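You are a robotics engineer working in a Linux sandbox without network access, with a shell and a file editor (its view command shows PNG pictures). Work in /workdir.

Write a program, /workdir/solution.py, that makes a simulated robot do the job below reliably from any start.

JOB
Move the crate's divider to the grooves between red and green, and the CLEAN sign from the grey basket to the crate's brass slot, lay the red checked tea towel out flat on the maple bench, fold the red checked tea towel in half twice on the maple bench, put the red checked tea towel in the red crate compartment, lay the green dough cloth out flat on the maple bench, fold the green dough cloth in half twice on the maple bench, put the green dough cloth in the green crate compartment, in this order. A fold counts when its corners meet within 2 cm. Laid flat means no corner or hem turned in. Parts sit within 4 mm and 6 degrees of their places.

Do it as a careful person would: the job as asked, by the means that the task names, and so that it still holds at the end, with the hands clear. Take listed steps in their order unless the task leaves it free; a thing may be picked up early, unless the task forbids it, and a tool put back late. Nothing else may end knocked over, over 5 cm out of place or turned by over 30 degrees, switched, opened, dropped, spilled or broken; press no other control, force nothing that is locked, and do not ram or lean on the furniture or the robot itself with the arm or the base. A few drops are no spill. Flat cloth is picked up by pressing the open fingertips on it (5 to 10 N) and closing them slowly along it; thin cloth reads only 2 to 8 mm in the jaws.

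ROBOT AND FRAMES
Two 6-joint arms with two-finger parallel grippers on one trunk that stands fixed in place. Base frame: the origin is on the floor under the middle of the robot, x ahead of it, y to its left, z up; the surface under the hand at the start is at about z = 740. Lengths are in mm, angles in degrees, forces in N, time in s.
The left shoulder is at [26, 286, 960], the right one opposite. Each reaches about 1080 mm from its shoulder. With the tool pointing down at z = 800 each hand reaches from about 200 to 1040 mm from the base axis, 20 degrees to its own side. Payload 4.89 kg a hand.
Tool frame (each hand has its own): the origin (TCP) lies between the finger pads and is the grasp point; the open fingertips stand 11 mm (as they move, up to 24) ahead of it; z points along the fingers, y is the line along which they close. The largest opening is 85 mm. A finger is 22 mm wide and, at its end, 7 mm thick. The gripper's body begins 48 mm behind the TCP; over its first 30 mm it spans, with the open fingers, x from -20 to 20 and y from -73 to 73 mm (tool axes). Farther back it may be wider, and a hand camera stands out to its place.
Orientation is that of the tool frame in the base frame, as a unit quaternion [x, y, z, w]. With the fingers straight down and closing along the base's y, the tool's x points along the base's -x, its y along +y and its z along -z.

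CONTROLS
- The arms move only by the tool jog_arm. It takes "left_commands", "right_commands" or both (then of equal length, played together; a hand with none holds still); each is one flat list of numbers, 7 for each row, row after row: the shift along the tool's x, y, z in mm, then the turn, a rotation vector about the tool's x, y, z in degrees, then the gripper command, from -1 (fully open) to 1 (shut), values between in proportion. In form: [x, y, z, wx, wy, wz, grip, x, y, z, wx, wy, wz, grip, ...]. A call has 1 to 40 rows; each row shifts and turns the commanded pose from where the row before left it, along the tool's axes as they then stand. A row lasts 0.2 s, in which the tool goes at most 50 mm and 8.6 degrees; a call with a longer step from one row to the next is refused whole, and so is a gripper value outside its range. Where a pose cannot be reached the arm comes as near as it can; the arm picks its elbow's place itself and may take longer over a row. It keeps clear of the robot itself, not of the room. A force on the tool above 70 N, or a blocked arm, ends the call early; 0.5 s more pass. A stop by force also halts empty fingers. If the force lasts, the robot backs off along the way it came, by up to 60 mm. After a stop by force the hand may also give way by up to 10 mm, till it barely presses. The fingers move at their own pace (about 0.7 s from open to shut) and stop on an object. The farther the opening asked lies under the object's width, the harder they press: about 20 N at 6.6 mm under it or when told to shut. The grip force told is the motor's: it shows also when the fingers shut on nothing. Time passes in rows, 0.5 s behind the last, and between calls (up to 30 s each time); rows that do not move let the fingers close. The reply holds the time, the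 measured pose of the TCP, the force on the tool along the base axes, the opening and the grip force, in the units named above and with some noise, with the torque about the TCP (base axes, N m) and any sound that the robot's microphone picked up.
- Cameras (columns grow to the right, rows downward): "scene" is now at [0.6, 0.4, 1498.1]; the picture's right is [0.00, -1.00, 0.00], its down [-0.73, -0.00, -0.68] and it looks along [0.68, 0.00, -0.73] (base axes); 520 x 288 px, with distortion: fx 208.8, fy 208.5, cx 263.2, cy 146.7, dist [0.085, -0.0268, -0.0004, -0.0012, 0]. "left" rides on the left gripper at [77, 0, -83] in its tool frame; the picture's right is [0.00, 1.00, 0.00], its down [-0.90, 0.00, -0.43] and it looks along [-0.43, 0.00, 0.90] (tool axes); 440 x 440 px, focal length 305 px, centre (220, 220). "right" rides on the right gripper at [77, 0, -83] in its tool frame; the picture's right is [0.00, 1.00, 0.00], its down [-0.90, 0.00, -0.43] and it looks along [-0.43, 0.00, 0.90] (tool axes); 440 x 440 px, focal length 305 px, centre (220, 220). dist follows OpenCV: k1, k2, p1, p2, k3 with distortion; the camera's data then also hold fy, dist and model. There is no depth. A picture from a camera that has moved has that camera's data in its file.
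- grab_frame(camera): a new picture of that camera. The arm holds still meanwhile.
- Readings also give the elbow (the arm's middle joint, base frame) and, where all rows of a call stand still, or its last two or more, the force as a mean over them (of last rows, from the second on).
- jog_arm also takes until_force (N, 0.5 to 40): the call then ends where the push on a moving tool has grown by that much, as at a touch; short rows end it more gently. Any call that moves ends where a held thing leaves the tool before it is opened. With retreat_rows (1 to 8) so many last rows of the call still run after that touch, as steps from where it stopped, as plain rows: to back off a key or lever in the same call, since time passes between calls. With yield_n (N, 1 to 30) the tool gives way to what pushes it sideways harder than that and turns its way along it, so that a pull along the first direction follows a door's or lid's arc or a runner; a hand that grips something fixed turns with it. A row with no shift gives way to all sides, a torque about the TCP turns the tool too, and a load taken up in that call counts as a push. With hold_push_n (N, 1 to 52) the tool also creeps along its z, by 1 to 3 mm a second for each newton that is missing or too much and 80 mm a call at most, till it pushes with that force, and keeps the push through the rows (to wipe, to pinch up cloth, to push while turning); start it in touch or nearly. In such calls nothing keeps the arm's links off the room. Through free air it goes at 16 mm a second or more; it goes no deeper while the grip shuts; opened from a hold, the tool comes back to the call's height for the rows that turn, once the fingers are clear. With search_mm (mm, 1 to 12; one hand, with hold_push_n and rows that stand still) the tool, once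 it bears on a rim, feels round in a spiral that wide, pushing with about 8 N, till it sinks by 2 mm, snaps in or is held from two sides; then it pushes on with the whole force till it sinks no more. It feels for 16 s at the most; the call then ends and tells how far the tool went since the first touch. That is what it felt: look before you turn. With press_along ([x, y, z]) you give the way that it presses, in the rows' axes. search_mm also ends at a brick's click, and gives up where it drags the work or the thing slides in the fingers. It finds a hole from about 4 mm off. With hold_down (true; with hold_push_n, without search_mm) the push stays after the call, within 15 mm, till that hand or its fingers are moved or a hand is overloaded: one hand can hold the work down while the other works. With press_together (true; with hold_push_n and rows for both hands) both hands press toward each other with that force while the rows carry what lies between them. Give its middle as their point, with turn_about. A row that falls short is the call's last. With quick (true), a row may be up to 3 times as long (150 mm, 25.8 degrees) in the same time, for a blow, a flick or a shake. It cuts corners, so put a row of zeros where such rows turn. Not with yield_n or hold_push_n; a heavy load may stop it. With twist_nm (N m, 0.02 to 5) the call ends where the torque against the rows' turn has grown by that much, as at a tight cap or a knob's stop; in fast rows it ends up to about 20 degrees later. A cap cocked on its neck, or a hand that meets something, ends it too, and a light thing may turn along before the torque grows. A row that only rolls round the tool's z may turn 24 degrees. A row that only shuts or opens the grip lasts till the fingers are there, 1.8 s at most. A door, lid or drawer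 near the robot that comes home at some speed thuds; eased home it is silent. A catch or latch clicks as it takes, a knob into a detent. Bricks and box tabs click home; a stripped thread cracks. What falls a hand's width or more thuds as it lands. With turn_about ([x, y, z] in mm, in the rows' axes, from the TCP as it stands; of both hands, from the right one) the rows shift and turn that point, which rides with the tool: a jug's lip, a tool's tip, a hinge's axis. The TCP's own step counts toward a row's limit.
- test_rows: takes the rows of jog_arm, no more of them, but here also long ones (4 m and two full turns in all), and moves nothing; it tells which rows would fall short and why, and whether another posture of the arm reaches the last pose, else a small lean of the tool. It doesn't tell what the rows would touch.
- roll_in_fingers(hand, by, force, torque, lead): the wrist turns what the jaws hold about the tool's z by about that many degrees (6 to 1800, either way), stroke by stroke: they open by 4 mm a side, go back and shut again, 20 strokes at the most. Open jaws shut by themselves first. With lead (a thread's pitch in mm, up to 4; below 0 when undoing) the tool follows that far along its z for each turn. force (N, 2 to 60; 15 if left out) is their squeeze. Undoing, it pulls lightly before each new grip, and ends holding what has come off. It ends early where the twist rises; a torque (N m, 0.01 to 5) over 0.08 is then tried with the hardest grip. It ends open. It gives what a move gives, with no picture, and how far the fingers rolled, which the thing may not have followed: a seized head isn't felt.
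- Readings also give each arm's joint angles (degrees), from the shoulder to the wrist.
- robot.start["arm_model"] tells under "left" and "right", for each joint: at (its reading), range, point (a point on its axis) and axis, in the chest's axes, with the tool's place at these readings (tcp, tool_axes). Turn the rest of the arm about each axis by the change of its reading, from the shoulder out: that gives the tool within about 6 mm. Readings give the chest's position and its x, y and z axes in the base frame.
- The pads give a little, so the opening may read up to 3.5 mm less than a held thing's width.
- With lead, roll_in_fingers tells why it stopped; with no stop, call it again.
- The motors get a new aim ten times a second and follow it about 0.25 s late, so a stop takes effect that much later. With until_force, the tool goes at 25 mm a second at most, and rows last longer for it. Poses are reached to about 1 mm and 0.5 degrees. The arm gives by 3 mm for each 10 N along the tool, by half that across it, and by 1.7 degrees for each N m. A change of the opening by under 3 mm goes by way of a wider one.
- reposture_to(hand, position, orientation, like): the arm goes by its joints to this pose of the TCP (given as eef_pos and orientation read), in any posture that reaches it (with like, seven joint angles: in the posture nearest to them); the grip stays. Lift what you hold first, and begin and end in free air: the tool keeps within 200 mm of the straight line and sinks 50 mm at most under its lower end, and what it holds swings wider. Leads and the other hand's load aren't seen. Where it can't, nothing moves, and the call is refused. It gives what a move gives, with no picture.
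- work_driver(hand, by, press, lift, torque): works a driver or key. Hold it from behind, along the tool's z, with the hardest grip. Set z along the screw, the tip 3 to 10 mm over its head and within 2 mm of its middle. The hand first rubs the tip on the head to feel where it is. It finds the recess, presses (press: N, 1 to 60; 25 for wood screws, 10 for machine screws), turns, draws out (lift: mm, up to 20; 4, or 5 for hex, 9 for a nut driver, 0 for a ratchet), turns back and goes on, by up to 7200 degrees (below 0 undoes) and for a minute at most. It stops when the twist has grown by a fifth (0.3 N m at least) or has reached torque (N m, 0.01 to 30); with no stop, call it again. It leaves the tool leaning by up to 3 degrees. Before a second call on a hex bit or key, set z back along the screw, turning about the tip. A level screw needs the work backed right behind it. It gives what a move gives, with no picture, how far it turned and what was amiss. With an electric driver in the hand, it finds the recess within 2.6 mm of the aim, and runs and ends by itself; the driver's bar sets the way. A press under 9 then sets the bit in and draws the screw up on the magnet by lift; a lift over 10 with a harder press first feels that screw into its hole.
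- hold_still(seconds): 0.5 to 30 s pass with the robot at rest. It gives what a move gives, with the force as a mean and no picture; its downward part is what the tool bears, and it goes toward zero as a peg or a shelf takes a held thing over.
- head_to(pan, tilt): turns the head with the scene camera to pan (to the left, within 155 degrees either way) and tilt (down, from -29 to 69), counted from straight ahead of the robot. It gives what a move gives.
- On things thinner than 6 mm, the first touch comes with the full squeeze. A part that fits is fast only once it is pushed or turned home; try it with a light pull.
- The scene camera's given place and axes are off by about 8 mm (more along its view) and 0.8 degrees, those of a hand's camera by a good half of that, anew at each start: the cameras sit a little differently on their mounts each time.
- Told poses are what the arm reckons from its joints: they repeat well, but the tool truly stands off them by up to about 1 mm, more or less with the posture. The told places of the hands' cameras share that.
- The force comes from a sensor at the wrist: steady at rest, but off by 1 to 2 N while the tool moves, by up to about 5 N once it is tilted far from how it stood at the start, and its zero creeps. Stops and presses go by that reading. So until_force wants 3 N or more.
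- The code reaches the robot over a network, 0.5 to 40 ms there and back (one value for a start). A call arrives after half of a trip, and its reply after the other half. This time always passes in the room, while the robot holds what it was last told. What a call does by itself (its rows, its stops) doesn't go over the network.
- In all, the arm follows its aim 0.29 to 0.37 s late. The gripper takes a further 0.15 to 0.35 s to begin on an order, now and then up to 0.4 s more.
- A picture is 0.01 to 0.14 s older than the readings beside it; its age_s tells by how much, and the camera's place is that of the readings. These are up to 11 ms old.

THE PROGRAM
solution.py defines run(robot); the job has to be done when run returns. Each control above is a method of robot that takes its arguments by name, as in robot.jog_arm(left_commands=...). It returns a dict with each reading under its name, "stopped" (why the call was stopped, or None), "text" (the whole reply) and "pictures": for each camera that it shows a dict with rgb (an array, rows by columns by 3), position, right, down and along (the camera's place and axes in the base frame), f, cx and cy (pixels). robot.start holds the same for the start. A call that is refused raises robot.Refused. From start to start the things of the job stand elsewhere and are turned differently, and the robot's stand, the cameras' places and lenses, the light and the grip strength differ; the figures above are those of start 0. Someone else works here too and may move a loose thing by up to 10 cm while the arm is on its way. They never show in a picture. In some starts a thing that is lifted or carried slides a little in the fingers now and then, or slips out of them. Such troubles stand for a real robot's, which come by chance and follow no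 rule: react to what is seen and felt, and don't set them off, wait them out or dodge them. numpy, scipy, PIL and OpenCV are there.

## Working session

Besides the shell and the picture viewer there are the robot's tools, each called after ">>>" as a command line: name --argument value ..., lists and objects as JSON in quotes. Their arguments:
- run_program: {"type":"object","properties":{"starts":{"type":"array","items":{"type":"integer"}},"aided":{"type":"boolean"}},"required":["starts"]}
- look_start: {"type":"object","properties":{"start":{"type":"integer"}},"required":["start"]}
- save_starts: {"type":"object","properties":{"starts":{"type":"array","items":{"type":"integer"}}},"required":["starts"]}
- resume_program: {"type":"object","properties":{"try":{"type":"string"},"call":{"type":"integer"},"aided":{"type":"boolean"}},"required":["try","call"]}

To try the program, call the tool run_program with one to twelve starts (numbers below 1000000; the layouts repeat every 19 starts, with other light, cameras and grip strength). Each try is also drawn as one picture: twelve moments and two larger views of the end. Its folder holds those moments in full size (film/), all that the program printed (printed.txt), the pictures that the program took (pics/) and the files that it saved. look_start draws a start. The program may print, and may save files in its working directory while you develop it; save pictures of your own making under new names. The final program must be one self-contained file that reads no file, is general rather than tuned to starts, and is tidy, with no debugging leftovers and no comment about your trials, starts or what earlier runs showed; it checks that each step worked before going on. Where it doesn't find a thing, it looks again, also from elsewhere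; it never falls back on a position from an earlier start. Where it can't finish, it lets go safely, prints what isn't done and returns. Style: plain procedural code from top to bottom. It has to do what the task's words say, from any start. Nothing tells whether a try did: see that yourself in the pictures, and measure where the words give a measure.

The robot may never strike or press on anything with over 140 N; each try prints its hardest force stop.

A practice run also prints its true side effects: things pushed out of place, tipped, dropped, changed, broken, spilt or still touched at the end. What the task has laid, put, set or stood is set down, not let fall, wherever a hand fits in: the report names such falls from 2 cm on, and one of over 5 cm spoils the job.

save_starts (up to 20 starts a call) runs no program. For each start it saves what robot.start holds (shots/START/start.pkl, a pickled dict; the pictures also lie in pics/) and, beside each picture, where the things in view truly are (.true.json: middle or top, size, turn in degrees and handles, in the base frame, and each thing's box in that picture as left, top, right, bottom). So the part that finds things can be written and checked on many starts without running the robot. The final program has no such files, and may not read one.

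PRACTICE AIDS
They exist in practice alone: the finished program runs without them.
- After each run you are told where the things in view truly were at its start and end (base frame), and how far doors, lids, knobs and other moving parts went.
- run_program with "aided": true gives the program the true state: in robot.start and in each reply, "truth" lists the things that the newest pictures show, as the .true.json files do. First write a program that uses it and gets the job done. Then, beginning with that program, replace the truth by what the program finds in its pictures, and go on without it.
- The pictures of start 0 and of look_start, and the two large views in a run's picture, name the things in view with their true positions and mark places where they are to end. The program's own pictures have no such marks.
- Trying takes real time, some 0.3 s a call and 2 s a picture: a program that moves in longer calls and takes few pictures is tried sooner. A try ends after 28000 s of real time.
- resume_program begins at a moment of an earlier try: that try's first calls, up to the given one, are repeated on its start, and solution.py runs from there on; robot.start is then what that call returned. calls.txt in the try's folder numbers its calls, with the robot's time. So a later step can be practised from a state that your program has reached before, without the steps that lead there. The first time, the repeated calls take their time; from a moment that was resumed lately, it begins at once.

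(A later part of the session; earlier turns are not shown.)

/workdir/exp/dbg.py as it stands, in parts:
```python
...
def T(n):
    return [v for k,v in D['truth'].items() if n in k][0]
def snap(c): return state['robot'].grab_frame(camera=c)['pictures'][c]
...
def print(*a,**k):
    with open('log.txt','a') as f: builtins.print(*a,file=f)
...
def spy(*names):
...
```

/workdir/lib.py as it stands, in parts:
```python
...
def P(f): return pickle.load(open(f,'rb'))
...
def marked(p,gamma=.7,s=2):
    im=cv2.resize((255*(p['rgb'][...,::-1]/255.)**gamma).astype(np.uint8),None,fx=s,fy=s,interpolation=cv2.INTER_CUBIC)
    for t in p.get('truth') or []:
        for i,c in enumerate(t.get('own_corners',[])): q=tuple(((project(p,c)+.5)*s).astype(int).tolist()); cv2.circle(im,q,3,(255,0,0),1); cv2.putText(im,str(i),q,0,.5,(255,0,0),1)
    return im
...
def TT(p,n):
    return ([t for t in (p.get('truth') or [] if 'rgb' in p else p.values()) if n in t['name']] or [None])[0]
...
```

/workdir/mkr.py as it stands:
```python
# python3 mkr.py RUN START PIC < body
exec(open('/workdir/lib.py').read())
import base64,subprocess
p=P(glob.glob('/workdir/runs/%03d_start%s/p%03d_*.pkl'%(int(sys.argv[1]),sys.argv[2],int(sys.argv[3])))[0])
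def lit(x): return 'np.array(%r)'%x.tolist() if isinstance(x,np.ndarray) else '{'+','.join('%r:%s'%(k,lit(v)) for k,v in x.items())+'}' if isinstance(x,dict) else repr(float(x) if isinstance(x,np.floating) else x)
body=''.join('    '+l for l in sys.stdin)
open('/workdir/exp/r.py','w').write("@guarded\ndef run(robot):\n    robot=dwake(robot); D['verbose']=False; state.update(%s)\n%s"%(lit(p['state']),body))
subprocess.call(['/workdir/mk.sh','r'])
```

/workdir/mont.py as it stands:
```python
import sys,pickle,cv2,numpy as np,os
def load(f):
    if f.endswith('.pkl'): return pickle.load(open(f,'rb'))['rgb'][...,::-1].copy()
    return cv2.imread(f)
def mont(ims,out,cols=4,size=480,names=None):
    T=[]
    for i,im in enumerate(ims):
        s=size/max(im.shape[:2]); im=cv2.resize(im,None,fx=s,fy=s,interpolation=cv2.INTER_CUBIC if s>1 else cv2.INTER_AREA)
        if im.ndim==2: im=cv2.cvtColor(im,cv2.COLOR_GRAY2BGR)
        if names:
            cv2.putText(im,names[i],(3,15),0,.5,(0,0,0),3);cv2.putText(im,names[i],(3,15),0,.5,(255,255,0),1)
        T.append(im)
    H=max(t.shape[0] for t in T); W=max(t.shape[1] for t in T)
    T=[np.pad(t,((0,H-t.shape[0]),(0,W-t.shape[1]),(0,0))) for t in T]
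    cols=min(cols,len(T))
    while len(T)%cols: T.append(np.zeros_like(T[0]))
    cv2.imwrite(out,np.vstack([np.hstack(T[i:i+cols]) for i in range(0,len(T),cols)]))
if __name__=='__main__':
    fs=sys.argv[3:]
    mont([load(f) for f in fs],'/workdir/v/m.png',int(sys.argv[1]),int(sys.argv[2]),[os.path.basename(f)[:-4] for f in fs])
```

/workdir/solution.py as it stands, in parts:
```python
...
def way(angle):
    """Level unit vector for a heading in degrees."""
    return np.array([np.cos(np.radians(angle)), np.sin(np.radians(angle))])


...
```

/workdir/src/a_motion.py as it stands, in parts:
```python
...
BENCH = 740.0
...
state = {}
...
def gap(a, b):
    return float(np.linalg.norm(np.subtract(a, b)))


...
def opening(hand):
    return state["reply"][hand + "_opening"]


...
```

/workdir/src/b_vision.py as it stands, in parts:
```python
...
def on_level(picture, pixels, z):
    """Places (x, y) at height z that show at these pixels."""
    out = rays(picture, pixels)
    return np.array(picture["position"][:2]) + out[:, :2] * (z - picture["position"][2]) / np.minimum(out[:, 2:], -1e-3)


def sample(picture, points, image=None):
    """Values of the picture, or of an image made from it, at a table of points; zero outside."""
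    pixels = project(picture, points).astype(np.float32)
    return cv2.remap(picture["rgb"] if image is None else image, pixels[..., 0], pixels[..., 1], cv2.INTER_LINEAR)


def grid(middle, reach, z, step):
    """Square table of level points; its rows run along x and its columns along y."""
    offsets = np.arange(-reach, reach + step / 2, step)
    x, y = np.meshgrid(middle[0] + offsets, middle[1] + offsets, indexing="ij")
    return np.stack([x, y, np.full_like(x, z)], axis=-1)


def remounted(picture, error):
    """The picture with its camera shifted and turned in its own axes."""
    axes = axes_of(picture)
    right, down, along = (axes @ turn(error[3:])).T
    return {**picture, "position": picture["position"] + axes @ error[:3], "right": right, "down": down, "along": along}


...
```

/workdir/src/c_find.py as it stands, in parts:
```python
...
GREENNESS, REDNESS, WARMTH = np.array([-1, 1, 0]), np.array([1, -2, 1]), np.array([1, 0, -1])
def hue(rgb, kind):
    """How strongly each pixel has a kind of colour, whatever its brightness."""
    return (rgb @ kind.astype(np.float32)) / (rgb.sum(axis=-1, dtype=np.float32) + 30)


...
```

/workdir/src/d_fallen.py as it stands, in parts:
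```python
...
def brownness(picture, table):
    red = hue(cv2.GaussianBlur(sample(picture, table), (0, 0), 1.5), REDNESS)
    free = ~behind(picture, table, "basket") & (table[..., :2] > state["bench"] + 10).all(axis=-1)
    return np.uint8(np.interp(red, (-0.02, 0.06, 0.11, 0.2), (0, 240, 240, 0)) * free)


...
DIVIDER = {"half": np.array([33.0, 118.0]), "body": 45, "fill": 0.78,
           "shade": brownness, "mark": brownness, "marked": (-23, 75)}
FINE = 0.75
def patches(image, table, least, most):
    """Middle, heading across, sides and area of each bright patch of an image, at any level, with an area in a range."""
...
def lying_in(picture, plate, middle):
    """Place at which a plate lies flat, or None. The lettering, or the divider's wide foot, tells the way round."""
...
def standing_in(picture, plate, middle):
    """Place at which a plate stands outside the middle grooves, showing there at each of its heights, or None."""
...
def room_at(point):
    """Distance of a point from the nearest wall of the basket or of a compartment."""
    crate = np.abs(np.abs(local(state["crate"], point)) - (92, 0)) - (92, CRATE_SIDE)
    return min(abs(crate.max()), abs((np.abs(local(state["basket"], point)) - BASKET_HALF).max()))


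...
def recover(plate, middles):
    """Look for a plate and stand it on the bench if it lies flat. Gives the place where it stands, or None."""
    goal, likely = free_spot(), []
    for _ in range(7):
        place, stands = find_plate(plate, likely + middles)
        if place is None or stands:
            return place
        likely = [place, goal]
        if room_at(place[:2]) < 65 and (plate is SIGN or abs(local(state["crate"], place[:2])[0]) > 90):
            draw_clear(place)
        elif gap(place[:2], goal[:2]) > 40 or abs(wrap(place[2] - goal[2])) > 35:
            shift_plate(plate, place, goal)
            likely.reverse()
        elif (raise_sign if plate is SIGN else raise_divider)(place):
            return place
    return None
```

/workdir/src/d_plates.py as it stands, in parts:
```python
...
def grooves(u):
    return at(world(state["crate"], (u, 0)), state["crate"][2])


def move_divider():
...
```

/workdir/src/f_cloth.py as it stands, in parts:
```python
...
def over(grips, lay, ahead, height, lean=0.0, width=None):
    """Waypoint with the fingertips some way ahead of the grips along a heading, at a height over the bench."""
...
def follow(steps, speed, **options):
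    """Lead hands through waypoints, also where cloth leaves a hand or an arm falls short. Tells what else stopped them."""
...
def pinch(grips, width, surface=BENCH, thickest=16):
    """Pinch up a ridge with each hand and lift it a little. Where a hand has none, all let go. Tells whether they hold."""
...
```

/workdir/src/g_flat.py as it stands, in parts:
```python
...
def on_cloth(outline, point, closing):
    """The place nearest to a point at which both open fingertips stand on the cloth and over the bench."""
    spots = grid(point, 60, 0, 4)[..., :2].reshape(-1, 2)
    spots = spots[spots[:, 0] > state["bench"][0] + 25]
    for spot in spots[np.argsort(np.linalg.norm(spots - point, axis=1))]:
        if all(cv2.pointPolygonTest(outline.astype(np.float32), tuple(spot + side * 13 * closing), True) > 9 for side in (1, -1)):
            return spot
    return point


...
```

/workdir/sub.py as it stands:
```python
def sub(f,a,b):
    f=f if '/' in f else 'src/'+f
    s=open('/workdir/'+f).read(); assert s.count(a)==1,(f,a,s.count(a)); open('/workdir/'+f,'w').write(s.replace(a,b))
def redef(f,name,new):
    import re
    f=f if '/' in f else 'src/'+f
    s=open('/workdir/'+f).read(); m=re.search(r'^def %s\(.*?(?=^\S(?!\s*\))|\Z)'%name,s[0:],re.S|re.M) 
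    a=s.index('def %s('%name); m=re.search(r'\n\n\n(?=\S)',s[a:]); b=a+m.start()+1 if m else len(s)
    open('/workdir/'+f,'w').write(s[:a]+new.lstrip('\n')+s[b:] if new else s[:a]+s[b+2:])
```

>>> run_program --starts '[134,135,136,137,138,139,140,141,142,143]' --aided true

```text
start 134: the program ran to its end; ended at 110 s after 69 calls; force stops 0; side effects: none; picture: runs/063_start134/film.png
truly, at the start (base frame, mm): linen crate middle [664.0, -253.0, 765.0], turned -59.0 degrees; crate divider middle [808.0, -167.0, 779.0], turned -59.0 degrees; clean sign middle [430.0, 476.0, 781.0], turned -89.0 degrees; red checked tea towel middle [711.0, 479.0, 759.0], its own corners [[809.0, 588.0, 746.0], [613.0, 588.0, 768.0], [642.0, 370.0, 747.0], [799.0, 373.0, 749.0]], 32% lying open; maple bench top [810.0, 190.0, 740.0], turned 90.0 degrees; red crate compartment top [748.0, -203.0, 746.0], turned -59.0 degrees; green dough cloth middle [539.0, 478.0, 758.0], its own corners [[616.0, 561.0, 767.0], [444.0, 572.0, 753.0], [448.0, 378.0, 745.0], [633.0, 383.0, 745.0]], 47% lying open; green crate compartment top [578.0, -304.0, 746.0], turned -59.0 degrees; grey wash basket middle [623.0, 478.0, 767.0], turned -89.0 degrees
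truly, at the end (base frame, mm): linen crate middle [650.0, -360.0, 765.0], turned -85.0 degrees; crate divider middle [644.0, -362.0, 779.0], turned -85.0 degrees; clean sign middle [430.0, 476.0, 781.0], turned -89.0 degrees; red checked tea towel middle [711.0, 479.0, 759.0], its own corners [[809.0, 588.0, 746.0], [613.0, 588.0, 768.0], [642.0, 370.0, 747.0], [799.0, 373.0, 749.0]], 32% lying open; maple bench top [810.0, 190.0, 740.0], turned 90.0 degrees; red crate compartment top [748.0, -352.0, 746.0], turned -85.0 degrees; green dough cloth middle [539.0, 478.0, 758.0], its own corners [[616.0, 561.0, 767.0], [444.0, 572.0, 753.0], [448.0, 378.0, 745.0], [633.0, 383.0, 745.0]], 47% lying open; green crate compartment top [551.0, -369.0, 746.0], turned -85.0 degrees; grey wash basket middle [623.0, 478.0, 767.0], turned -89.0 degrees

start 135: the program ran to its end; ended at 95 s after 60 calls; force stops 0; side effects: none; picture: runs/063_start135/film.png
truly, at the start (base frame, mm): linen crate middle [693.0, -387.0, 765.0], turned -163.0 degrees; crate divider middle [741.0, -548.0, 779.0], turned -163.0 degrees; clean sign middle [432.0, 245.0, 781.0], turned -87.0 degrees; red checked tea towel middle [713.0, 261.0, 759.0], its own corners [[805.0, 376.0, 746.0], [610.0, 366.0, 768.0], [649.0, 149.0, 747.0], [806.0, 160.0, 749.0]], 32% lying open; maple bench top [810.0, -10.0, 740.0], turned 90.0 degrees; red crate compartment top [721.0, -481.0, 746.0], turned -163.0 degrees; green dough cloth middle [541.0, 252.0, 758.0], its own corners [[613.0, 339.0, 767.0], [441.0, 341.0, 753.0], [455.0, 148.0, 745.0], [640.0, 162.0, 745.0]], 46% lying open; green crate compartment top [665.0, -292.0, 746.0], turned -163.0 degrees; grey wash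 basket middle [625.0, 256.0, 767.0], turned -87.0 degrees
truly, at the end (base frame, mm): linen crate middle [638.0, -446.0, 765.0], turned -91.0 degrees; crate divider middle [631.0, -447.0, 779.0], turned -91.0 degrees; clean sign middle [432.0, 245.0, 781.0], turned -87.0 degrees; red checked tea towel middle [713.0, 261.0, 759.0], its own corners [[805.0, 376.0, 746.0], [610.0, 366.0, 768.0], [649.0, 149.0, 747.0], [806.0, 160.0, 749.0]], 32% lying open; maple bench top [810.0, -10.0, 740.0], turned 90.0 degrees; red crate compartment top [737.0, -447.0, 746.0], turned -91.0 degrees; green dough cloth middle [541.0, 252.0, 758.0], its own corners [[613.0, 339.0, 767.0], [441.0, 341.0, 753.0], [455.0, 148.0, 745.0], [640.0, 162.0, 745.0]], 46% lying open; green crate compartment top [539.0, -444.0, 746.0], turned -91.0 degrees; grey wash basket middle [625.0, 256.0, 767.0], turned -87.0 degrees

start 136: the program ran to its end; ended at 261 s after 166 calls; force stops 1, the hardest at 70 N; side effects: linen divider is still touched; picture: runs/063_start136/film.png
truly, at the start (base frame, mm): linen crate middle [657.0, -360.0, 765.0], turned 56.0 degrees; crate divider middle [518.0, -267.0, 779.0], turned 56.0 degrees; clean sign middle [387.0, 401.0, 781.0], turned -102.0 degrees; red checked tea towel middle [662.0, 343.0, 759.0], its own corners [[781.0, 429.0, 746.0], [590.0, 471.0, 767.0], [571.0, 252.0, 747.0], [726.0, 221.0, 749.0]], 33% lying open; maple bench top [760.0, 40.0, 740.0], turned 90.0 degrees; red crate compartment top [575.0, -305.0, 746.0], turned 56.0 degrees; green dough cloth middle [494.0, 380.0, 758.0], its own corners [[586.0, 445.0, 767.0], [421.0, 492.0, 753.0], [383.0, 301.0, 745.0], [566.0, 266.0, 745.0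]], 46% lying open; green crate compartment top [740.0, -415.0, 746.0], turned 56.0 degrees; grey wash basket middle [576.0, 361.0, 767.0], turned -102.0 degrees
truly, at the end (base frame, mm): linen crate middle [587.0, -439.0, 765.0], turned 89.0 degrees; crate divider middle [466.0, -436.0, 749.0], turned 81.0 degrees; clean sign middle [387.0, 401.0, 781.0], turned -102.0 degrees; red checked tea towel middle [662.0, 343.0, 759.0], its own corners [[781.0, 429.0, 746.0], [590.0, 471.0, 767.0], [571.0, 252.0, 747.0], [726.0, 221.0, 749.0]], 33% lying open; maple bench top [760.0, 40.0, 740.0], turned 90.0 degrees; red crate compartment top [489.0, -438.0, 746.0], turned 89.0 degrees; green dough cloth middle [494.0, 380.0, 758.0], its own corners [[586.0, 445.0, 767.0], [421.0, 492.0, 753.0], [383.0, 301.0, 745.0], [566.0, 266.0, 745.0]], 46% lying open; green crate compartment top [687.0, -441.0, 746.0], turned 89.0 degrees; grey wash basket middle [576.0, 361.0, 767.0], turned -102.0 degrees

start 137: the program ran to its end; ended at 109 s after 69 calls; force stops 0; side effects: none; picture: runs/063_start137/film.png
truly, at the start (base frame, mm): linen crate middle [749.0, -103.0, 765.0], turned -85.0 degrees; crate divider middle [916.0, -89.0, 779.0], turned -85.0 degrees; clean sign middle [426.0, 514.0, 781.0], turned -92.0 degrees; red checked tea towel middle [707.0, 504.0, 759.0], its own corners [[809.0, 609.0, 746.0], [614.0, 618.0, 768.0], [632.0, 398.0, 747.0], [790.0, 394.0, 749.0]], 32% lying open; maple bench top [810.0, 190.0, 740.0], turned 90.0 degrees; red crate compartment top [847.0, -94.0, 746.0], turned -85.0 degrees; green dough cloth middle [535.0, 511.0, 758.0], its own corners [[614.0, 590.0, 767.0], [444.0, 609.0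, 753.0], [439.0, 415.0, 745.0], [625.0, 412.0, 745.0]], 46% lying open; green crate compartment top [650.0, -111.0, 746.0], turned -85.0 degrees; grey wash basket middle [618.0, 507.0, 767.0], turned -92.0 degrees
truly, at the end (base frame, mm): linen crate middle [654.0, -365.0, 765.0], turned -89.0 degrees; crate divider middle [647.0, -366.0, 779.0], turned -89.0 degrees; clean sign middle [426.0, 514.0, 781.0], turned -92.0 degrees; red checked tea towel middle [707.0, 504.0, 759.0], its own corners [[809.0, 609.0, 746.0], [614.0, 618.0, 768.0], [632.0, 398.0, 747.0], [790.0, 394.0, 749.0]], 32% lying open; maple bench top [810.0, 190.0, 740.0], turned 90.0 degrees; red crate compartment top [752.0, -364.0, 746.0], turned -89.0 degrees; green dough cloth middle [535.0, 511.0, 758.0], its own corners [[614.0, 590.0, 767.0], [444.0, 609.0, 753.0], [439.0, 415.0, 745.0], [625.0, 412.0, 745.0]], 46% lying open; green crate compartment top [554.0, -366.0, 746.0], turned -89.0 degrees; grey wash basket middle [618.0, 507.0, 767.0], turned -92.0 degrees

start 138: the program ran to its end; ended at 92 s after 60 calls; force stops 0; side effects: none; picture: runs/063_start138/film.png
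truly, at the start (base frame, mm): linen crate middle [684.0, -294.0, 765.0], turned 127.0 degrees; crate divider middle [550.0, -394.0, 779.0], turned 127.0 degrees; clean sign middle [390.0, 407.0, 781.0], turned -92.0 degrees; red checked tea towel middle [671.0, 397.0, 759.0], its own corners [[774.0, 502.0, 746.0], [578.0, 511.0, 768.0], [597.0, 291.0, 747.0], [754.0, 287.0, 749.0]], 32% lying open; maple bench top [760.0, 140.0, 740.0], turned 90.0 degrees; red crate compartment top [605.0, -353.0, 746.0], turned 127.0 degrees; green dough cloth middle [499.0, 404.0, 758.0], its own corners [[579.0, 484.0, 768.0], [408.0, 502.0, 753.0], [403.0, 308.0, 745.0], [589.0, 305.0, 745.0]], 46% lying open; green crate compartment top [764.0, -234.0, 746.0], turned 127.0 degrees; grey wash basket middle [583.0, 400.0, 767.0], turned -92.0 degrees
truly, at the end (base frame, mm): linen crate middle [582.0, -404.0, 765.0], turned 91.0 degrees; crate divider middle [588.0, -403.0, 779.0], turned 91.0 degrees; clean sign middle [390.0, 407.0, 781.0], turned -92.0 degrees; red checked tea towel middle [671.0, 397.0, 759.0], its own corners [[774.0, 502.0, 746.0], [578.0, 511.0, 768.0], [597.0, 291.0, 747.0], [754.0, 287.0, 749.0]], 32% lying open; maple bench top [760.0, 140.0, 740.0], turned 90.0 degrees; red crate compartment top [483.0, -405.0, 746.0], turned 91.0 degrees; green dough cloth middle [499.0, 404.0, 758.0], its own corners [[579.0, 484.0, 768.0], [408.0, 502.0, 753.0], [403.0, 308.0, 745.0], [589.0, 305.0, 745.0]], 46% lying open; green crate compartment top [681.0, -403.0, 746.0], turned 91.0 degrees; grey wash basket middle [583.0, 400.0, 767.0], turned -92.0 degrees

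start 139: the program ran to its end; ended at 112 s after 69 calls; force stops 0; side effects: none; picture: runs/063_start139/film.png
truly, at the start (base frame, mm): linen crate middle [594.0, -353.0, 765.0], turned 48.0 degrees; crate divider middle [470.0, -240.0, 779.0], turned 48.0 degrees; clean sign middle [336.0, 366.0, 781.0], turned -89.0 degrees; red checked tea towel middle [617.0, 372.0, 759.0], its own corners [[713.0, 483.0, 746.0], [518.0, 481.0, 768.0], [549.0, 262.0, 747.0], [707.0, 267.0, 749.0]], 32% lying open; maple bench top [710.0, 90.0, 740.0], turned 90.0 degrees; red crate compartment top [521.0, -287.0, 746.0], turned 48.0 degrees; green dough cloth middle [445.0, 369.0, 758.0], its own corners [[519.0, 453.0, 768.0], [349.0, 462.0, 753.0], [355.0, 268.0, 745.0], [540.0, 275.0, 745.0]], 46% lying open; green crate compartment top [668.0, -420.0, 746.0], turned 48.0 degrees; grey wash basket middle [529.0, 370.0, 767.0], turned -89.0 degrees
truly, at the end (base frame, mm): linen crate middle [570.0, -436.0, 765.0], turned 88.0 degrees; crate divider middle [577.0, -434.0, 779.0], turned 88.0 degrees; clean sign middle [336.0, 366.0, 781.0], turned -89.0 degrees; red checked tea towel middle [617.0, 372.0, 759.0], its own corners [[713.0, 483.0, 746.0], [518.0, 481.0, 768.0], [549.0, 262.0, 747.0], [707.0, 267.0, 749.0]], 32% lying open; maple bench top [710.0, 90.0, 740.0], turned 90.0 degrees; red crate compartment top [471.0, -433.0, 746.0], turned 88.0 degrees; green dough cloth middle [445.0, 369.0, 758.0], its own corners [[519.0, 453.0, 768.0], [349.0, 462.0, 753.0], [355.0, 268.0, 745.0], [540.0, 275.0, 745.0]], 46% lying open; green crate compartment top [669.0, -439.0, 746.0], turned 88.0 degrees; grey wash basket middle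 [529.0, 370.0, 767.0], turned -89.0 degrees

start 140: the program ran to its end; ended at 107 s after 69 calls; force stops 0; side effects: none; picture: runs/063_start140/film.png
truly, at the start (base frame, mm): linen crate middle [923.0, -213.0, 765.0], turned 121.0 degrees; crate divider middle [780.0, -300.0, 779.0], turned 121.0 degrees; clean sign middle [485.0, 515.0, 781.0], turned -100.0 degrees; red checked tea towel middle [762.0, 464.0, 759.0], its own corners [[879.0, 553.0, 746.0], [687.0, 591.0, 768.0], [672.0, 371.0, 747.0], [828.0, 343.0, 749.0]], 33% lying open; maple bench top [860.0, 140.0, 740.0], turned 90.0 degrees; red crate compartment top [839.0, -264.0, 746.0], turned 121.0 degrees; green dough cloth middle [593.0, 497.0, 758.0], its own corners [[684.0, 564.0, 766.0], [517.0, 607.0, 753.0], [484.0, 416.0, 745.0], [667.0, 385.0, 745.0]], 46% lying open; green crate compartment top [1008.0, -162.0, 746.0], turned 121.0 degrees; grey wash basket middle [675.0, 480.0, 767.0], turned -100.0 degrees
truly, at the end (base frame, mm): linen crate middle [688.0, -383.0, 765.0], turned 91.0 degrees; crate divider middle [695.0, -381.0, 779.0], turned 91.0 degrees; clean sign middle [485.0, 515.0, 781.0], turned -100.0 degrees; red checked tea towel middle [762.0, 464.0, 759.0], its own corners [[879.0, 553.0, 746.0], [687.0, 591.0, 768.0], [672.0, 371.0, 747.0], [828.0, 343.0, 749.0]], 33% lying open; maple bench top [860.0, 140.0, 740.0], turned 90.0 degrees; red crate compartment top [590.0, -384.0, 746.0], turned 91.0 degrees; green dough cloth middle [593.0, 497.0, 758.0], its own corners [[684.0, 564.0, 766.0], [517.0, 607.0, 753.0], [484.0, 416.0, 745.0], [667.0, 385.0, 745.0]], 46% lying open; green crate compartment top [788.0, -381.0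, 746.0], turned 91.0 degrees; grey wash basket middle [675.0, 480.0, 767.0], turned -100.0 degrees

start 141: the program ran to its end; ended at 90 s after 61 calls; force stops 0; side effects: none; picture: runs/063_start141/film.png
truly, at the start (base frame, mm): linen crate middle [578.0, -307.0, 765.0], turned 105.0 degrees; crate divider middle [416.0, -349.0, 779.0], turned 105.0 degrees; clean sign middle [376.0, 369.0, 781.0], turned -93.0 degrees; red checked tea towel middle [657.0, 354.0, 759.0], its own corners [[762.0, 457.0, 746.0], [566.0, 470.0, 768.0], [581.0, 250.0, 747.0], [739.0, 243.0, 749.0]], 32% lying open; maple bench top [760.0, 90.0, 740.0], turned 90.0 degrees; red crate compartment top [482.0, -332.0, 746.0], turned 105.0 degrees; green dough cloth middle [486.0, 364.0, 758.0], its own corners [[567.0, 443.0, 766.0], [396.0, 464.0, 753.0], [388.0, 270.0, 745.0], [574.0, 264.0, 745.0]], 46% lying open; green crate compartment top [674.0, -282.0, 746.0], turned 105.0 degrees; grey wash basket middle [569.0, 359.0, 767.0], turned -93.0 degrees
truly, at the end (base frame, mm): linen crate middle [598.0, -439.0, 765.0], turned 90.0 degrees; crate divider middle [664.0, -441.0, 779.0], turned 102.0 degrees; clean sign middle [376.0, 369.0, 781.0], turned -93.0 degrees; red checked tea towel middle [657.0, 354.0, 759.0], its own corners [[762.0, 457.0, 746.0], [566.0, 470.0, 768.0], [581.0, 250.0, 747.0], [739.0, 243.0, 749.0]], 32% lying open; maple bench top [760.0, 90.0, 740.0], turned 90.0 degrees; red crate compartment top [500.0, -439.0, 746.0], turned 90.0 degrees; green dough cloth middle [486.0, 364.0, 758.0], its own corners [[567.0, 443.0, 766.0], [396.0, 464.0, 753.0], [388.0, 270.0, 745.0], [574.0, 264.0, 745.0]], 46% lying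 open; grey wash basket middle [569.0, 359.0, 767.0], turned -93.0 degrees

start 142: the program ran to its end; ended at 108 s after 69 calls; force stops 0; side effects: none; picture: runs/063_start142/film.png
truly, at the start (base frame, mm): linen crate middle [706.0, -254.0, 765.0], turned 87.0 degrees; crate divider middle [538.0, -246.0, 779.0], turned 87.0 degrees; clean sign middle [490.0, 505.0, 781.0], turned -95.0 degrees; red checked tea towel middle [770.0, 482.0, 759.0], its own corners [[877.0, 582.0, 746.0], [682.0, 600.0, 768.0], [691.0, 380.0, 747.0], [848.0, 369.0, 749.0]], 32% lying open; maple bench top [860.0, 190.0, 740.0], turned 90.0 degrees; red crate compartment top [607.0, -249.0, 746.0], turned 87.0 degrees; green dough cloth middle [598.0, 497.0, 758.0], its own corners [[682.0, 573.0, 766.0], [512.0, 599.0, 753.0], [498.0, 405.0, 745.0], [684.0, 394.0, 745.0]], 46% lying open; green crate compartment top [805.0, -258.0, 746.0], turned 87.0 degrees; grey wash basket middle [682.0, 489.0, 767.0], turned -95.0 degrees
truly, at the end (base frame, mm): linen crate middle [698.0, -357.0, 765.0], turned 90.0 degrees; crate divider middle [705.0, -356.0, 779.0], turned 90.0 degrees; clean sign middle [490.0, 505.0, 781.0], turned -95.0 degrees; red checked tea towel middle [770.0, 482.0, 759.0], its own corners [[877.0, 582.0, 746.0], [682.0, 600.0, 768.0], [691.0, 380.0, 747.0], [848.0, 369.0, 749.0]], 32% lying open; maple bench top [860.0, 190.0, 740.0], turned 90.0 degrees; red crate compartment top [600.0, -357.0, 746.0], turned 90.0 degrees; green dough cloth middle [598.0, 497.0, 758.0], its own corners [[682.0, 573.0, 766.0], [512.0, 599.0, 753.0], [498.0, 405.0, 745.0], [684.0, 394.0, 745.0]], 46% lying open; green crate compartment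 top [798.0, -357.0, 746.0], turned 90.0 degrees; grey wash basket middle [682.0, 489.0, 767.0], turned -95.0 degrees

start 143: the program ran to its end; ended at 104 s after 69 calls; force stops 0; side effects: none; picture: runs/063_start143/film.png
truly, at the start (base frame, mm): linen crate middle [685.0, -289.0, 765.0], turned 82.0 degrees; crate divider middle [519.0, -266.0, 779.0], turned 82.0 degrees; clean sign middle [431.0, 454.0, 781.0], turned -96.0 degrees; red checked tea towel middle [710.0, 423.0, 759.0], its own corners [[820.0, 520.0, 746.0], [626.0, 544.0, 768.0], [628.0, 323.0, 747.0], [785.0, 307.0, 749.0]], 32% lying open; maple bench top [810.0, 140.0, 740.0], turned 90.0 degrees; red crate compartment top [587.0, -275.0, 746.0], turned 82.0 degrees; green dough cloth middle [539.0, 443.0, 758.0], its own corners [[623.0, 516.0, 769.0], [456.0, 548.0, 753.0], [437.0, 355.0, 745.0], [622.0, 337.0, 745.0]], 47% lying open; green crate compartment top [783.0, -303.0, 746.0], turned 82.0 degrees; grey wash basket middle [623.0, 433.0, 767.0], turned -96.0 degrees
truly, at the end (base frame, mm): linen crate middle [635.0, -411.0, 765.0], turned 90.0 degrees; crate divider middle [642.0, -410.0, 779.0], turned 90.0 degrees; clean sign middle [431.0, 454.0, 781.0], turned -96.0 degrees; red checked tea towel middle [710.0, 423.0, 759.0], its own corners [[820.0, 520.0, 746.0], [626.0, 544.0, 768.0], [628.0, 323.0, 747.0], [785.0, 307.0, 749.0]], 32% lying open; maple bench top [810.0, 140.0, 740.0], turned 90.0 degrees; red crate compartment top [536.0, -411.0, 746.0], turned 90.0 degrees; green dough cloth middle [539.0, 443.0, 758.0], its own corners [[623.0, 516.0, 769.0], [456.0, 548.0, 753.0], [437.0, 355.0, 745.0], [622.0, 337.0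, 745.0]], 47% lying open; green crate compartment top [734.0, -411.0, 746.0], turned 90.0 degrees; grey wash basket middle [623.0, 433.0, 767.0], turned -96.0 degrees
```

```bash
cd /workdir && for d in runs/063_*; do echo "--- ${d##*start}"; grep -h '^==\|^##\|Error' $d/log.txt | cut -c4-110 | head -16; done
```

```text
--- 134
DROP wall
is_seated #39 t=54 False o 0.0 (757,-343,779) -95.0 0
find_plate #45 t=63 ([759.0, -341.0, 175.0], True) o 85.2 (757,-343,779) -95.0 0
take #49 t=72 True o 6.0 (760,-343,779) -95.0 0
ease_divider_in #63 t=101 True o 6.0 (644,-362,779) -85.0 0
is_seated #69 t=109 True o 0.0 (644,-362,779) -85.0 0
DONE
--- 135
DROP mid
is_seated #40 t=58 False o 0.0 (804,-443,779) -91.0 0
take #46 t=69 True o 6.1 (805,-443,779) -91.0 0
ease_divider_in #54 t=87 True o 6.1 (631,-447,779) -91.0 0
is_seated #60 t=95 True o 0.0 (631,-447,779) -91.0 0
DONE
--- 136
DROP wall
is_seated #39 t=55 False o 0.0 (463,-437,760) 81.0 71
find_plate #45 t=63 ([464.0, -436.0, 171.0], False) o 85.0 (463,-437,760) 81.0 71
draw_clear #54 t=79 None o 0.0 (463,-437,760) 81.0 70
find_plate #58 t=84 ([464.0, -437.0, 171.0], False) o 85.0 (463,-437,760) 81.0 70
draw_clear #67 t=101 None o 0.0 (464,-436,753) 81.0 83
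find_plate #71 t=105 ([465.0, -437.0, 171.0], False) o 85.0 (464,-436,753) 81.0 83
draw_clear #80 t=122 None o 0.0 (465,-436,752) 81.0 85
find_plate #84 t=126 ([466.0, -437.0, 171.0], False) o 85.0 (465,-436,752) 81.0 85
draw_clear #93 t=143 None o 0.0 (465,-436,750) 81.0 88
find_plate #97 t=148 ([467.0, -438.0, 171.0], False) o 85.0 (465,-436,750) 81.0 88
draw_clear #106 t=164 None o 0.0 (465,-436,750) 81.0 88
find_plate #110 t=169 ([467.0, -437.0, 171.0], False) o 84.7 (465,-436,750) 81.0 88
draw_clear #119 t=186 None o 0.0 (466,-436,749) 81.0 90
find_plate #123 t=190 ([467.0, -437.0, 171.0], False) o 85.0 (466,-436,749) 81.0 90
draw_clear #132 t=207 None o 0.0 (466,-436,749) 81.0 90
--- 137
DROP mid
is_seated #39 t=55 False o 0.0 (779,-358,779) -89.0 0
find_plate #45 t=63 ([779.0, -354.0, 1.0], True) o 85.2 (779,-358,779) -89.0 0
take #49 t=72 True o 6.0 (779,-358,779) -89.0 0
ease_divider_in #63 t=101 True o 6.0 (647,-366,779) -89.0 1
is_seated #69 t=109 True o 0.0 (647,-366,779) -89.0 0
DONE
--- 138
DROP flatred
is_seated #40 t=54 False o 0.0 (413,-411,779) 91.0 0
take #46 t=66 True o 6.1 (415,-411,779) 91.0 0
ease_divider_in #54 t=84 True o 6.1 (589,-403,779) 91.0 0
is_seated #60 t=92 True o 0.0 (588,-403,779) 91.0 0
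DONE
--- 139
DROP mid
is_seated #39 t=57 False o 0.0 (558,-440,779) 89.0 0
find_plate #45 t=66 ([560.0, -438.0, 179.0], True) o 84.7 (558,-440,779) 89.0 0
take #49 t=73 True o 5.9 (561,-440,779) 89.0 0
ease_divider_in #63 t=103 True o 5.9 (577,-434,779) 88.0 0
is_seated #69 t=111 True o 0.0 (577,-434,779) 88.0 0
DONE
--- 140
DROP mid
is_seated #39 t=54 False o 0.0 (555,-389,779) 91.0 0
find_plate #45 t=62 ([555.0, -390.0, 1.0], True) o 84.8 (555,-389,779) 91.0 0
take #49 t=71 True o 6.1 (554,-389,779) 91.0 0
ease_divider_in #63 t=99 True o 6.1 (695,-381,779) 91.0 0
is_seated #69 t=107 True o 0.0 (695,-381,779) 91.0 0
DONE
--- 141
DROP flatgreen
is_seated #39 t=55 False o 0.0 (664,-441,779) 102.0 0
find_plate #47 t=66 (False, False) o 84.8 (664,-441,779) 102.0 0
take #53 t=78 False o 21.9 (664,-441,779) 102.0 0
find_plate #61 t=90 (False, False) o 85.2 (664,-441,779) 102.0 0
 lost
--- 142
DROP stand
is_seated #39 t=55 False o 0.0 (585,-363,779) 102.0 0
find_plate #45 t=63 ([584.0, -364.0, 12.0], True) o 84.8 (585,-363,779) 102.0 0
take #49 t=71 True o 6.0 (583,-363,779) 103.0 0
ease_divider_in #63 t=100 True o 6.0 (705,-356,779) 90.0 0
is_seated #69 t=108 True o 0.0 (705,-356,779) 90.0 0
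DONE
--- 143
DROP mid
is_seated #39 t=52 False o 0.0 (519,-418,779) 91.0 0
find_plate #45 t=60 ([518.0, -419.0, 1.0], True) o 85.1 (519,-418,779) 91.0 0
take #49 t=68 True o 5.9 (518,-418,779) 91.0 0
ease_divider_in #63 t=96 True o 5.9 (642,-410,779) 90.0 0
is_seated #69 t=104 True o 0.0 (642,-410,779) 90.0 0
DONE
```

```bash
cd /workdir && cat > /tmp/a.py <<'E'
exec(open('lib.py').read())
ims=[]
for s,ns in ((136,(45,54,123)),(141,(43,45,47))):
  for n in ns:
    p=P('runs/063_start%d/p%03d_right.pkl'%(s,n)); state.update(p['state']); t=TT(p,'divider'); ims.append(marked(p))
    if s==141:
        p=remounted(p,state['mounts']['right']); m=np.array(t['centre'][:2]) if t else None
        print(n,p['who'],standing_in(p,DIVIDER,grooves(0)),lying_in(p,DIVIDER,grooves(0)))
        tables = [grid(grooves(0), 270, BENCH + part * 45, FINE) for part in (0.96, 0.6, 0.35)]
        shades = [cv2.medianBlur(brownness(p, table), 3) for table in tables]
        if n<47:
            ims.append(np.dstack(shades)); print([(a.round(),b.round(),int(c)) for a,b,c in patches(np.min(shades, axis=0), tables[0], 2 * 236, 20 * 236)][::8])
mont(ims,'v/m.png',4,450)
E
python3 /tmp/a.py | cut -c1-900
```

```text
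43 ['photo', 'look', 'find_plate'] None None
[(array([ 564., -487.,  143.]), array([154., 306.]), 2086), (array([ 509., -555.,   90.]), array([ 18., 188.]), 1119), (array([ 499., -559.,   90.]), array([ 10., 163.]), 852)]
45 ['photo', 'look', 'find_plate'] None None
[(array([ 671., -486.,   12.]), array([  8., 161.]), 679), (array([ 519., -561.,   90.]), array([  6., 122.]), 662)]
47 ['photo', 'look', 'find_plate'] None None
```

View /workdir/v/m.png

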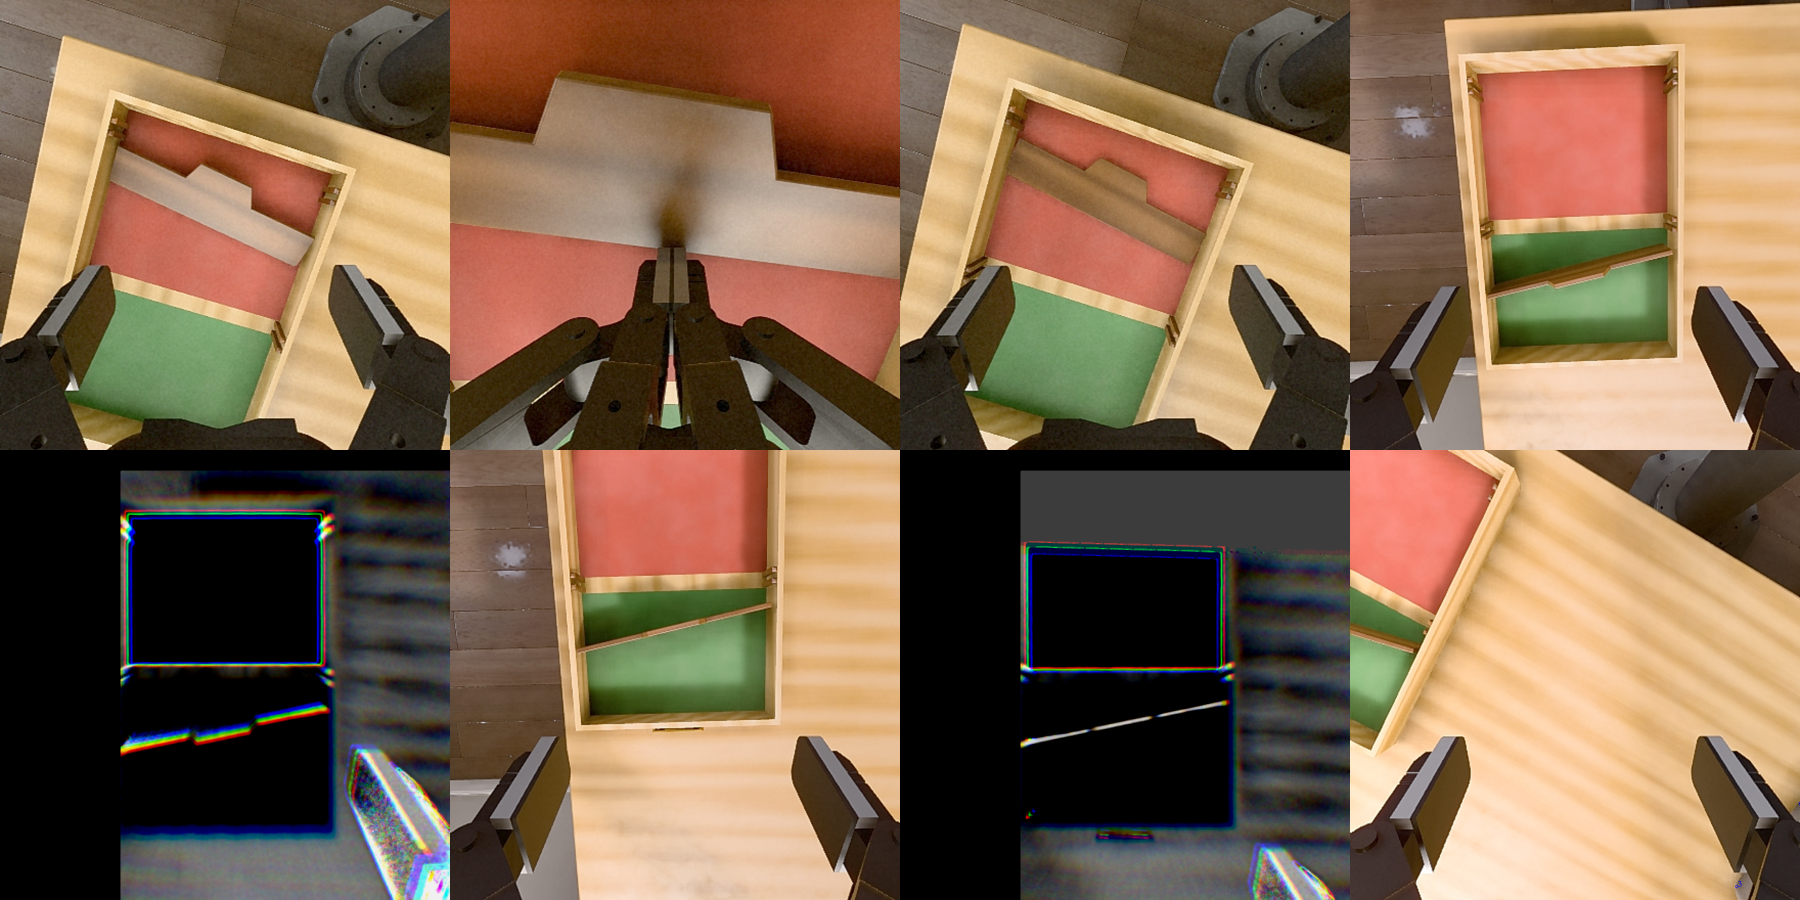

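```bash
cd /workdir && cat > /tmp/ed.py <<'E'
from sub import *
f='d_fallen.py'
sub(f,'''    for _ in range(7):
        place, stands''','''    for attempt in range(7):
        place, stands''')
sub(f,'room_at(place[:2]) < 65 and','room_at(place[:2]) < (50 if attempt else 65) and')
sub(f,'''    red = hue(cv2.GaussianBlur(sample(picture, table), (0, 0), 1.5), REDNESS)
''','''    red = hue(cv2.GaussianBlur(sample(picture, table), (0, 0), 1.5), REDNESS)
    red -= np.minimum(cv2.blur(red, (25, 25)) + 0.06, 0) / 2
''')
E
PYTHONPATH=/workdir python3 /tmp/ed.py; cat > /tmp/a.py <<'E'
exec(open('lib.py').read())
from multiprocessing import Pool
def one(f):
    p=P(f)
    if 'find_plate' not in p['who']: return
    state.update(p['state']); t=TT(p,'divider')
    if not t: return
    p=remounted(p,state['mounts']['right']); m=on_level(p,[(220,180)],740)[0]; c=np.array(t['centre'][:2])
    if gap(m,c)>130: return
    r=[fd(p,DIVIDER,m) for fd in (lying_in,standing_in)]
    return '%s:%d:%s'%(f[5:-10].replace('_start','/'),t['tilt'],','.join('-' if x is None else '%d'%gap(x[:2],c) for x in r))
print(*[x for x in Pool(2).map(one,sorted(glob.glob('runs/063_*/p*right.pkl')+glob.glob('runs/053_*/p*right.pkl'))) if x])
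E
python3 /tmp/a.py; python3 mkr.py 53 81 62 <<'E'
spy('take','take_by_edges','raise_divider','find_plate','ease_divider_in','is_seated')
t=travel
def g(*a,**k):
    r=t(*a,**k)
    if sys._getframe(1).f_code.co_name in('raise_divider','take'): snap('scene'); snap('left'); print('  T',r,T('divider')['centre'],T('divider')['tilt'],opening('left'),opening('right'))
    return r
globals()['travel']=g
move_divider()
E
```

```text
053/78/p046:0:-,3 053/78/p061:0:-,3 053/78/p076:0:-,3 053/79/p046:0:-,2 053/79/p059:0:-,2 053/79/p072:0:-,3 053/80/p046:0:-,4 053/80/p059:0:-,4 053/80/p074:0:-,4 053/81/p046:90:1,- 053/81/p048:90:1,- 053/81/p060:90:1,- 053/81/p062:90:1,- 053/81/p070:90:1,- 053/81/p072:90:1,- 053/81/p078:90:1,- 053/81/p091:90:1,- 053/81/p104:90:1,- 053/82/p046:90:0,- 053/82/p048:90:0,- 053/82/p059:90:1,- 053/82/p067:90:1,- 053/82/p080:90:1,- 053/82/p093:90:1,- 053/83/p046:71:1,- 053/83/p048:71:1,- 053/83/p058:90:1,- 053/83/p066:90:1,- 053/83/p079:90:1,- 053/83/p092:90:1,- 053/84/p048:74:0,- 053/84/p059:90:1,- 053/84/p067:90:1,- 053/84/p069:90:1,- 053/84/p077:90:0,- 053/84/p079:90:0,- 053/84/p085:90:0,- 053/84/p098:90:0,- 053/84/p111:90:0,- 063/134/p043:0:-,3 063/134/p045:0:-,3 063/136/p043:71:8,- 063/136/p045:71:0,- 063/136/p056:70:0,- 063/136/p058:70:1,- 063/136/p069:83:1,- 063/136/p071:83:1,- 063/136/p082:85:1,- 063/136/p084:85:1,- 063/136/p095:88:1,- 063/136/p097:88:2,- 063/136/p108:88:1,- 063/136/p110:88:2,- 063/136/p121:90:1,- 063/136/p123:90:1,- 063/136/p142:90:1,- 063/136/p144:90:1,- 063/136/p155:90:1,- 063/136/p157:90:1,- 063/137/p043:0:-,5 063/137/p045:0:-,4 063/139/p043:0:-,2 063/139/p045:0:-,3 063/140/p043:0:-,1 063/140/p045:0:-,0 063/141/p043:0:-,- 063/141/p045:0:-,1 063/141/p057:0:-,- 063/141/p059:0:-,1 063/142/p043:0:-,2 063/142/p045:0:-,1 063/143/p043:0:-,3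 063/143/p045:0:-,1
```

>>> resume_program --try "053_start81" --call 62 --aided true

```text
start 81: the program ran to its end; ended at 198 s after 58 calls; force stops 0; side effects: none; picture: runs/064_start81/film.png
truly, at the start (base frame, mm): linen crate middle [684.0, -294.0, 765.0], turned 127.0 degrees; crate divider middle [550.0, -394.0, 779.0], turned 127.0 degrees; clean sign middle [390.0, 407.0, 781.0], turned -92.0 degrees; red checked tea towel middle [671.0, 397.0, 759.0], its own corners [[774.0, 502.0, 746.0], [578.0, 511.0, 768.0], [597.0, 291.0, 747.0], [754.0, 287.0, 749.0]], 32% lying open; maple bench top [760.0, 140.0, 740.0], turned 90.0 degrees; red crate compartment top [605.0, -353.0, 746.0], turned 127.0 degrees; green dough cloth middle [499.0, 404.0, 758.0], its own corners [[579.0, 484.0, 768.0], [408.0, 502.0, 753.0], [403.0, 308.0, 745.0], [589.0, 305.0, 745.0]], 46% lying open; green crate compartment top [764.0, -234.0, 746.0], turned 127.0 degrees; grey wash basket middle [583.0, 400.0, 767.0], turned -92.0 degrees
truly, at the end (base frame, mm): linen crate middle [594.0, -392.0, 765.0], turned 92.0 degrees; crate divider middle [600.0, -390.0, 779.0], turned 92.0 degrees; clean sign middle [390.0, 407.0, 781.0], turned -92.0 degrees; red checked tea towel middle [671.0, 397.0, 759.0], its own corners [[774.0, 502.0, 746.0], [578.0, 511.0, 768.0], [597.0, 291.0, 747.0], [754.0, 287.0, 749.0]], 32% lying open; maple bench top [760.0, 140.0, 740.0], turned 90.0 degrees; red crate compartment top [495.0, -396.0, 746.0], turned 92.0 degrees; green dough cloth middle [499.0, 404.0, 758.0], its own corners [[579.0, 484.0, 768.0], [408.0, 502.0, 753.0], [403.0, 308.0, 745.0], [589.0, 305.0, 745.0]], 46% lying open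; green crate compartment top [693.0, -388.0, 746.0], turned 92.0 degrees; grey wash basket middle [583.0, 400.0, 767.0], turned -92.0 degrees
```

```bash
cd /workdir && cut -c1-200 runs/064*/log.txt
```

```text
> find_plate #10 t=112 ({half:[ 33. 118.] body:45 fill:0.78 shade: mark: marked:(-23 75)} ([ 540.9 -396.8 2.5] [ 660.8 -391.7 2.5] [  -> ([ 519.5 -117.1 34.4] False)
> take_by_edges #13 t=124 ([ 519.5 -117.1] arr 66.00) -> True
  T True [627.0, -45.0, 976.0] 0 85.1 66.1
  T True [627.0, -45.0, 976.0] 0 30.5 66.1
> take #21 t=137 (left [586.1 15.8 992. ] arr 30 50) -> True
  T True [627.0, -45.0, 976.0] 0 5.9 82.9
  T True [520.0, -119.0, 783.0] 0 5.9 82.9
  #30 jog 4r 2s t=148 l [478.7, -57.6, 788.2] F[-0.3, -0.3, 0.4] o5.9 g40.8 stopped in row 4 (left hand): the force on the tool changed by as much 
  T True [520.0, -118.0, 773.0] 0 30.0 82.9
> raise_divider #35 t=154 ([ 519.5 -117.1 34.4]) -> True
  T True [520.0, -118.0, 773.0] 0 30.0 21.6
> take #40 t=161 (right [ 519.5 -117.1 794. ] arr 22 42) -> True
  #43 jog 9r 3s t=168 r [510.9, -398.2, 800.2] F[0.8, 0.5, -0.2] o5.9 g40.4 stopped in row 9 (right hand): the force on the tool changed by as muc 
> ease_divider_in #53 t=190 (-90.00 800.00) -> True
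  #57 jog 9r 2s t=197 r [601.2, -389.1, 835.9] F[0.4, 0.3, 0.6] o0.0 g33.7 stopped in row 9 (right hand): the force on the tool changed by as muc 
> is_seated #58 t=198 (812.00) -> True
```

```bash
cd /workdir; awk 'length>128 {print FILENAME":"FNR": "$0}' src/*.py
```

```text
src/f_cloth.py:28:         options.append((min(ease, 0) * 10 + (points[0] - points[1]) @ leftward - np.abs(yaws).sum() / 10 - 9 * any(flip), grips))
src/g_flat.py:74:         if all(cv2.pointPolygonTest(outline.astype(np.float32), tuple(spot + side * 13 * closing), True) > 9 for side in (1, -1)):
src/g_flat.py:119:     """Lay a cloth out by one edge after the other, or by a corner while it stays doubled, until it lies flat. Gives its corners."""
src/h_fold.py:101:         follow([over(grips, lay, *(way(90 - lean) * (8 * stage + back) + (0, height)), -lean, width) for back in (1, 3, 5, 7)], 70)
src/h_fold.py:146:     return any(pinch(grips, width, BENCH + 4, thickest) for width, thickest in ((31, 2.6), (28, 2.6), (36, 2.6), (32, 3.6), (42, 3.6)))
src/h_fold.py:180:     follow([over(grips, 0, ahead * drop, z * drop, lean) for ahead, z, lean in ((0.1, 0.3, 28), (0.35, 0.68, 15), (0.7, 0.95, 5))]
```

```bash
cd /workdir && cat > /tmp/ed.py <<'E'
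from sub import *
sub('f_cloth.py','''        options.append((min(ease, 0) * 10 + (points[0] - points[1]) @ leftward - np.abs(yaws).sum() / 10 - 9 * any(flip), grips))
''','''        twisted = np.abs(yaws).sum() / 10 + 9 * any(flip)
        options.append((min(ease, 0) * 10 + (points[0] - points[1]) @ leftward - twisted, grips))
''')
sub('g_flat.py','''    spots = spots[spots[:, 0] > state["bench"][0] + 25]
''','''    spots, border = spots[spots[:, 0] > state["bench"][0] + 25], outline.astype(np.float32)
''')
sub('g_flat.py','cv2.pointPolygonTest(outline.astype(np.float32), tuple','cv2.pointPolygonTest(border, tuple')
sub('g_flat.py','"""Lay a cloth out by one edge after the other, or by a corner while it stays doubled, until it lies flat. Gives its corners."""','"""Lay a cloth out by its edges, or by a corner while it stays doubled, until it lies flat. Gives its corners."""')
sub('h_fold.py','''        follow([over(grips, lay, *(way(90 - lean) * (8 * stage + back) + (0, height)), -lean, width) for back in (1, 3, 5, 7)], 70)''','''        follow([over(grips, lay, *(way(90 - lean) * (8 * stage + back) + (0, height)), -lean, width)
                for back in (1, 3, 5, 7)], 70)''')
sub('h_fold.py','''    return any(pinch(grips, width, BENCH + 4, thickest) for width, thickest in ((31,''','''    return any(pinch(grips, width, BENCH + 4, thickest)
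               for width, thickest in ((31,''')
sub('h_fold.py','''    follow([over(grips, 0, ahead * drop, z * drop, lean) for ahead, z, lean in ((0.1, 0.3, 28), (0.35, 0.68, 15), (0.7, 0.95, 5))]''','''    lift = ((0.1, 0.3, 28), (0.35, 0.68, 15), (0.7, 0.95, 5))
    follow([over(grips, 0, ahead * drop, z * drop, lean) for ahead, z, lean in lift]''')
E
PYTHONPATH=/workdir python3 /tmp/ed.py && cat src/*.py > solution.py && python3 -c "import solution" && rm -rf old/src_065 && cp -r src old/src_065
```

```text
(no output)
```

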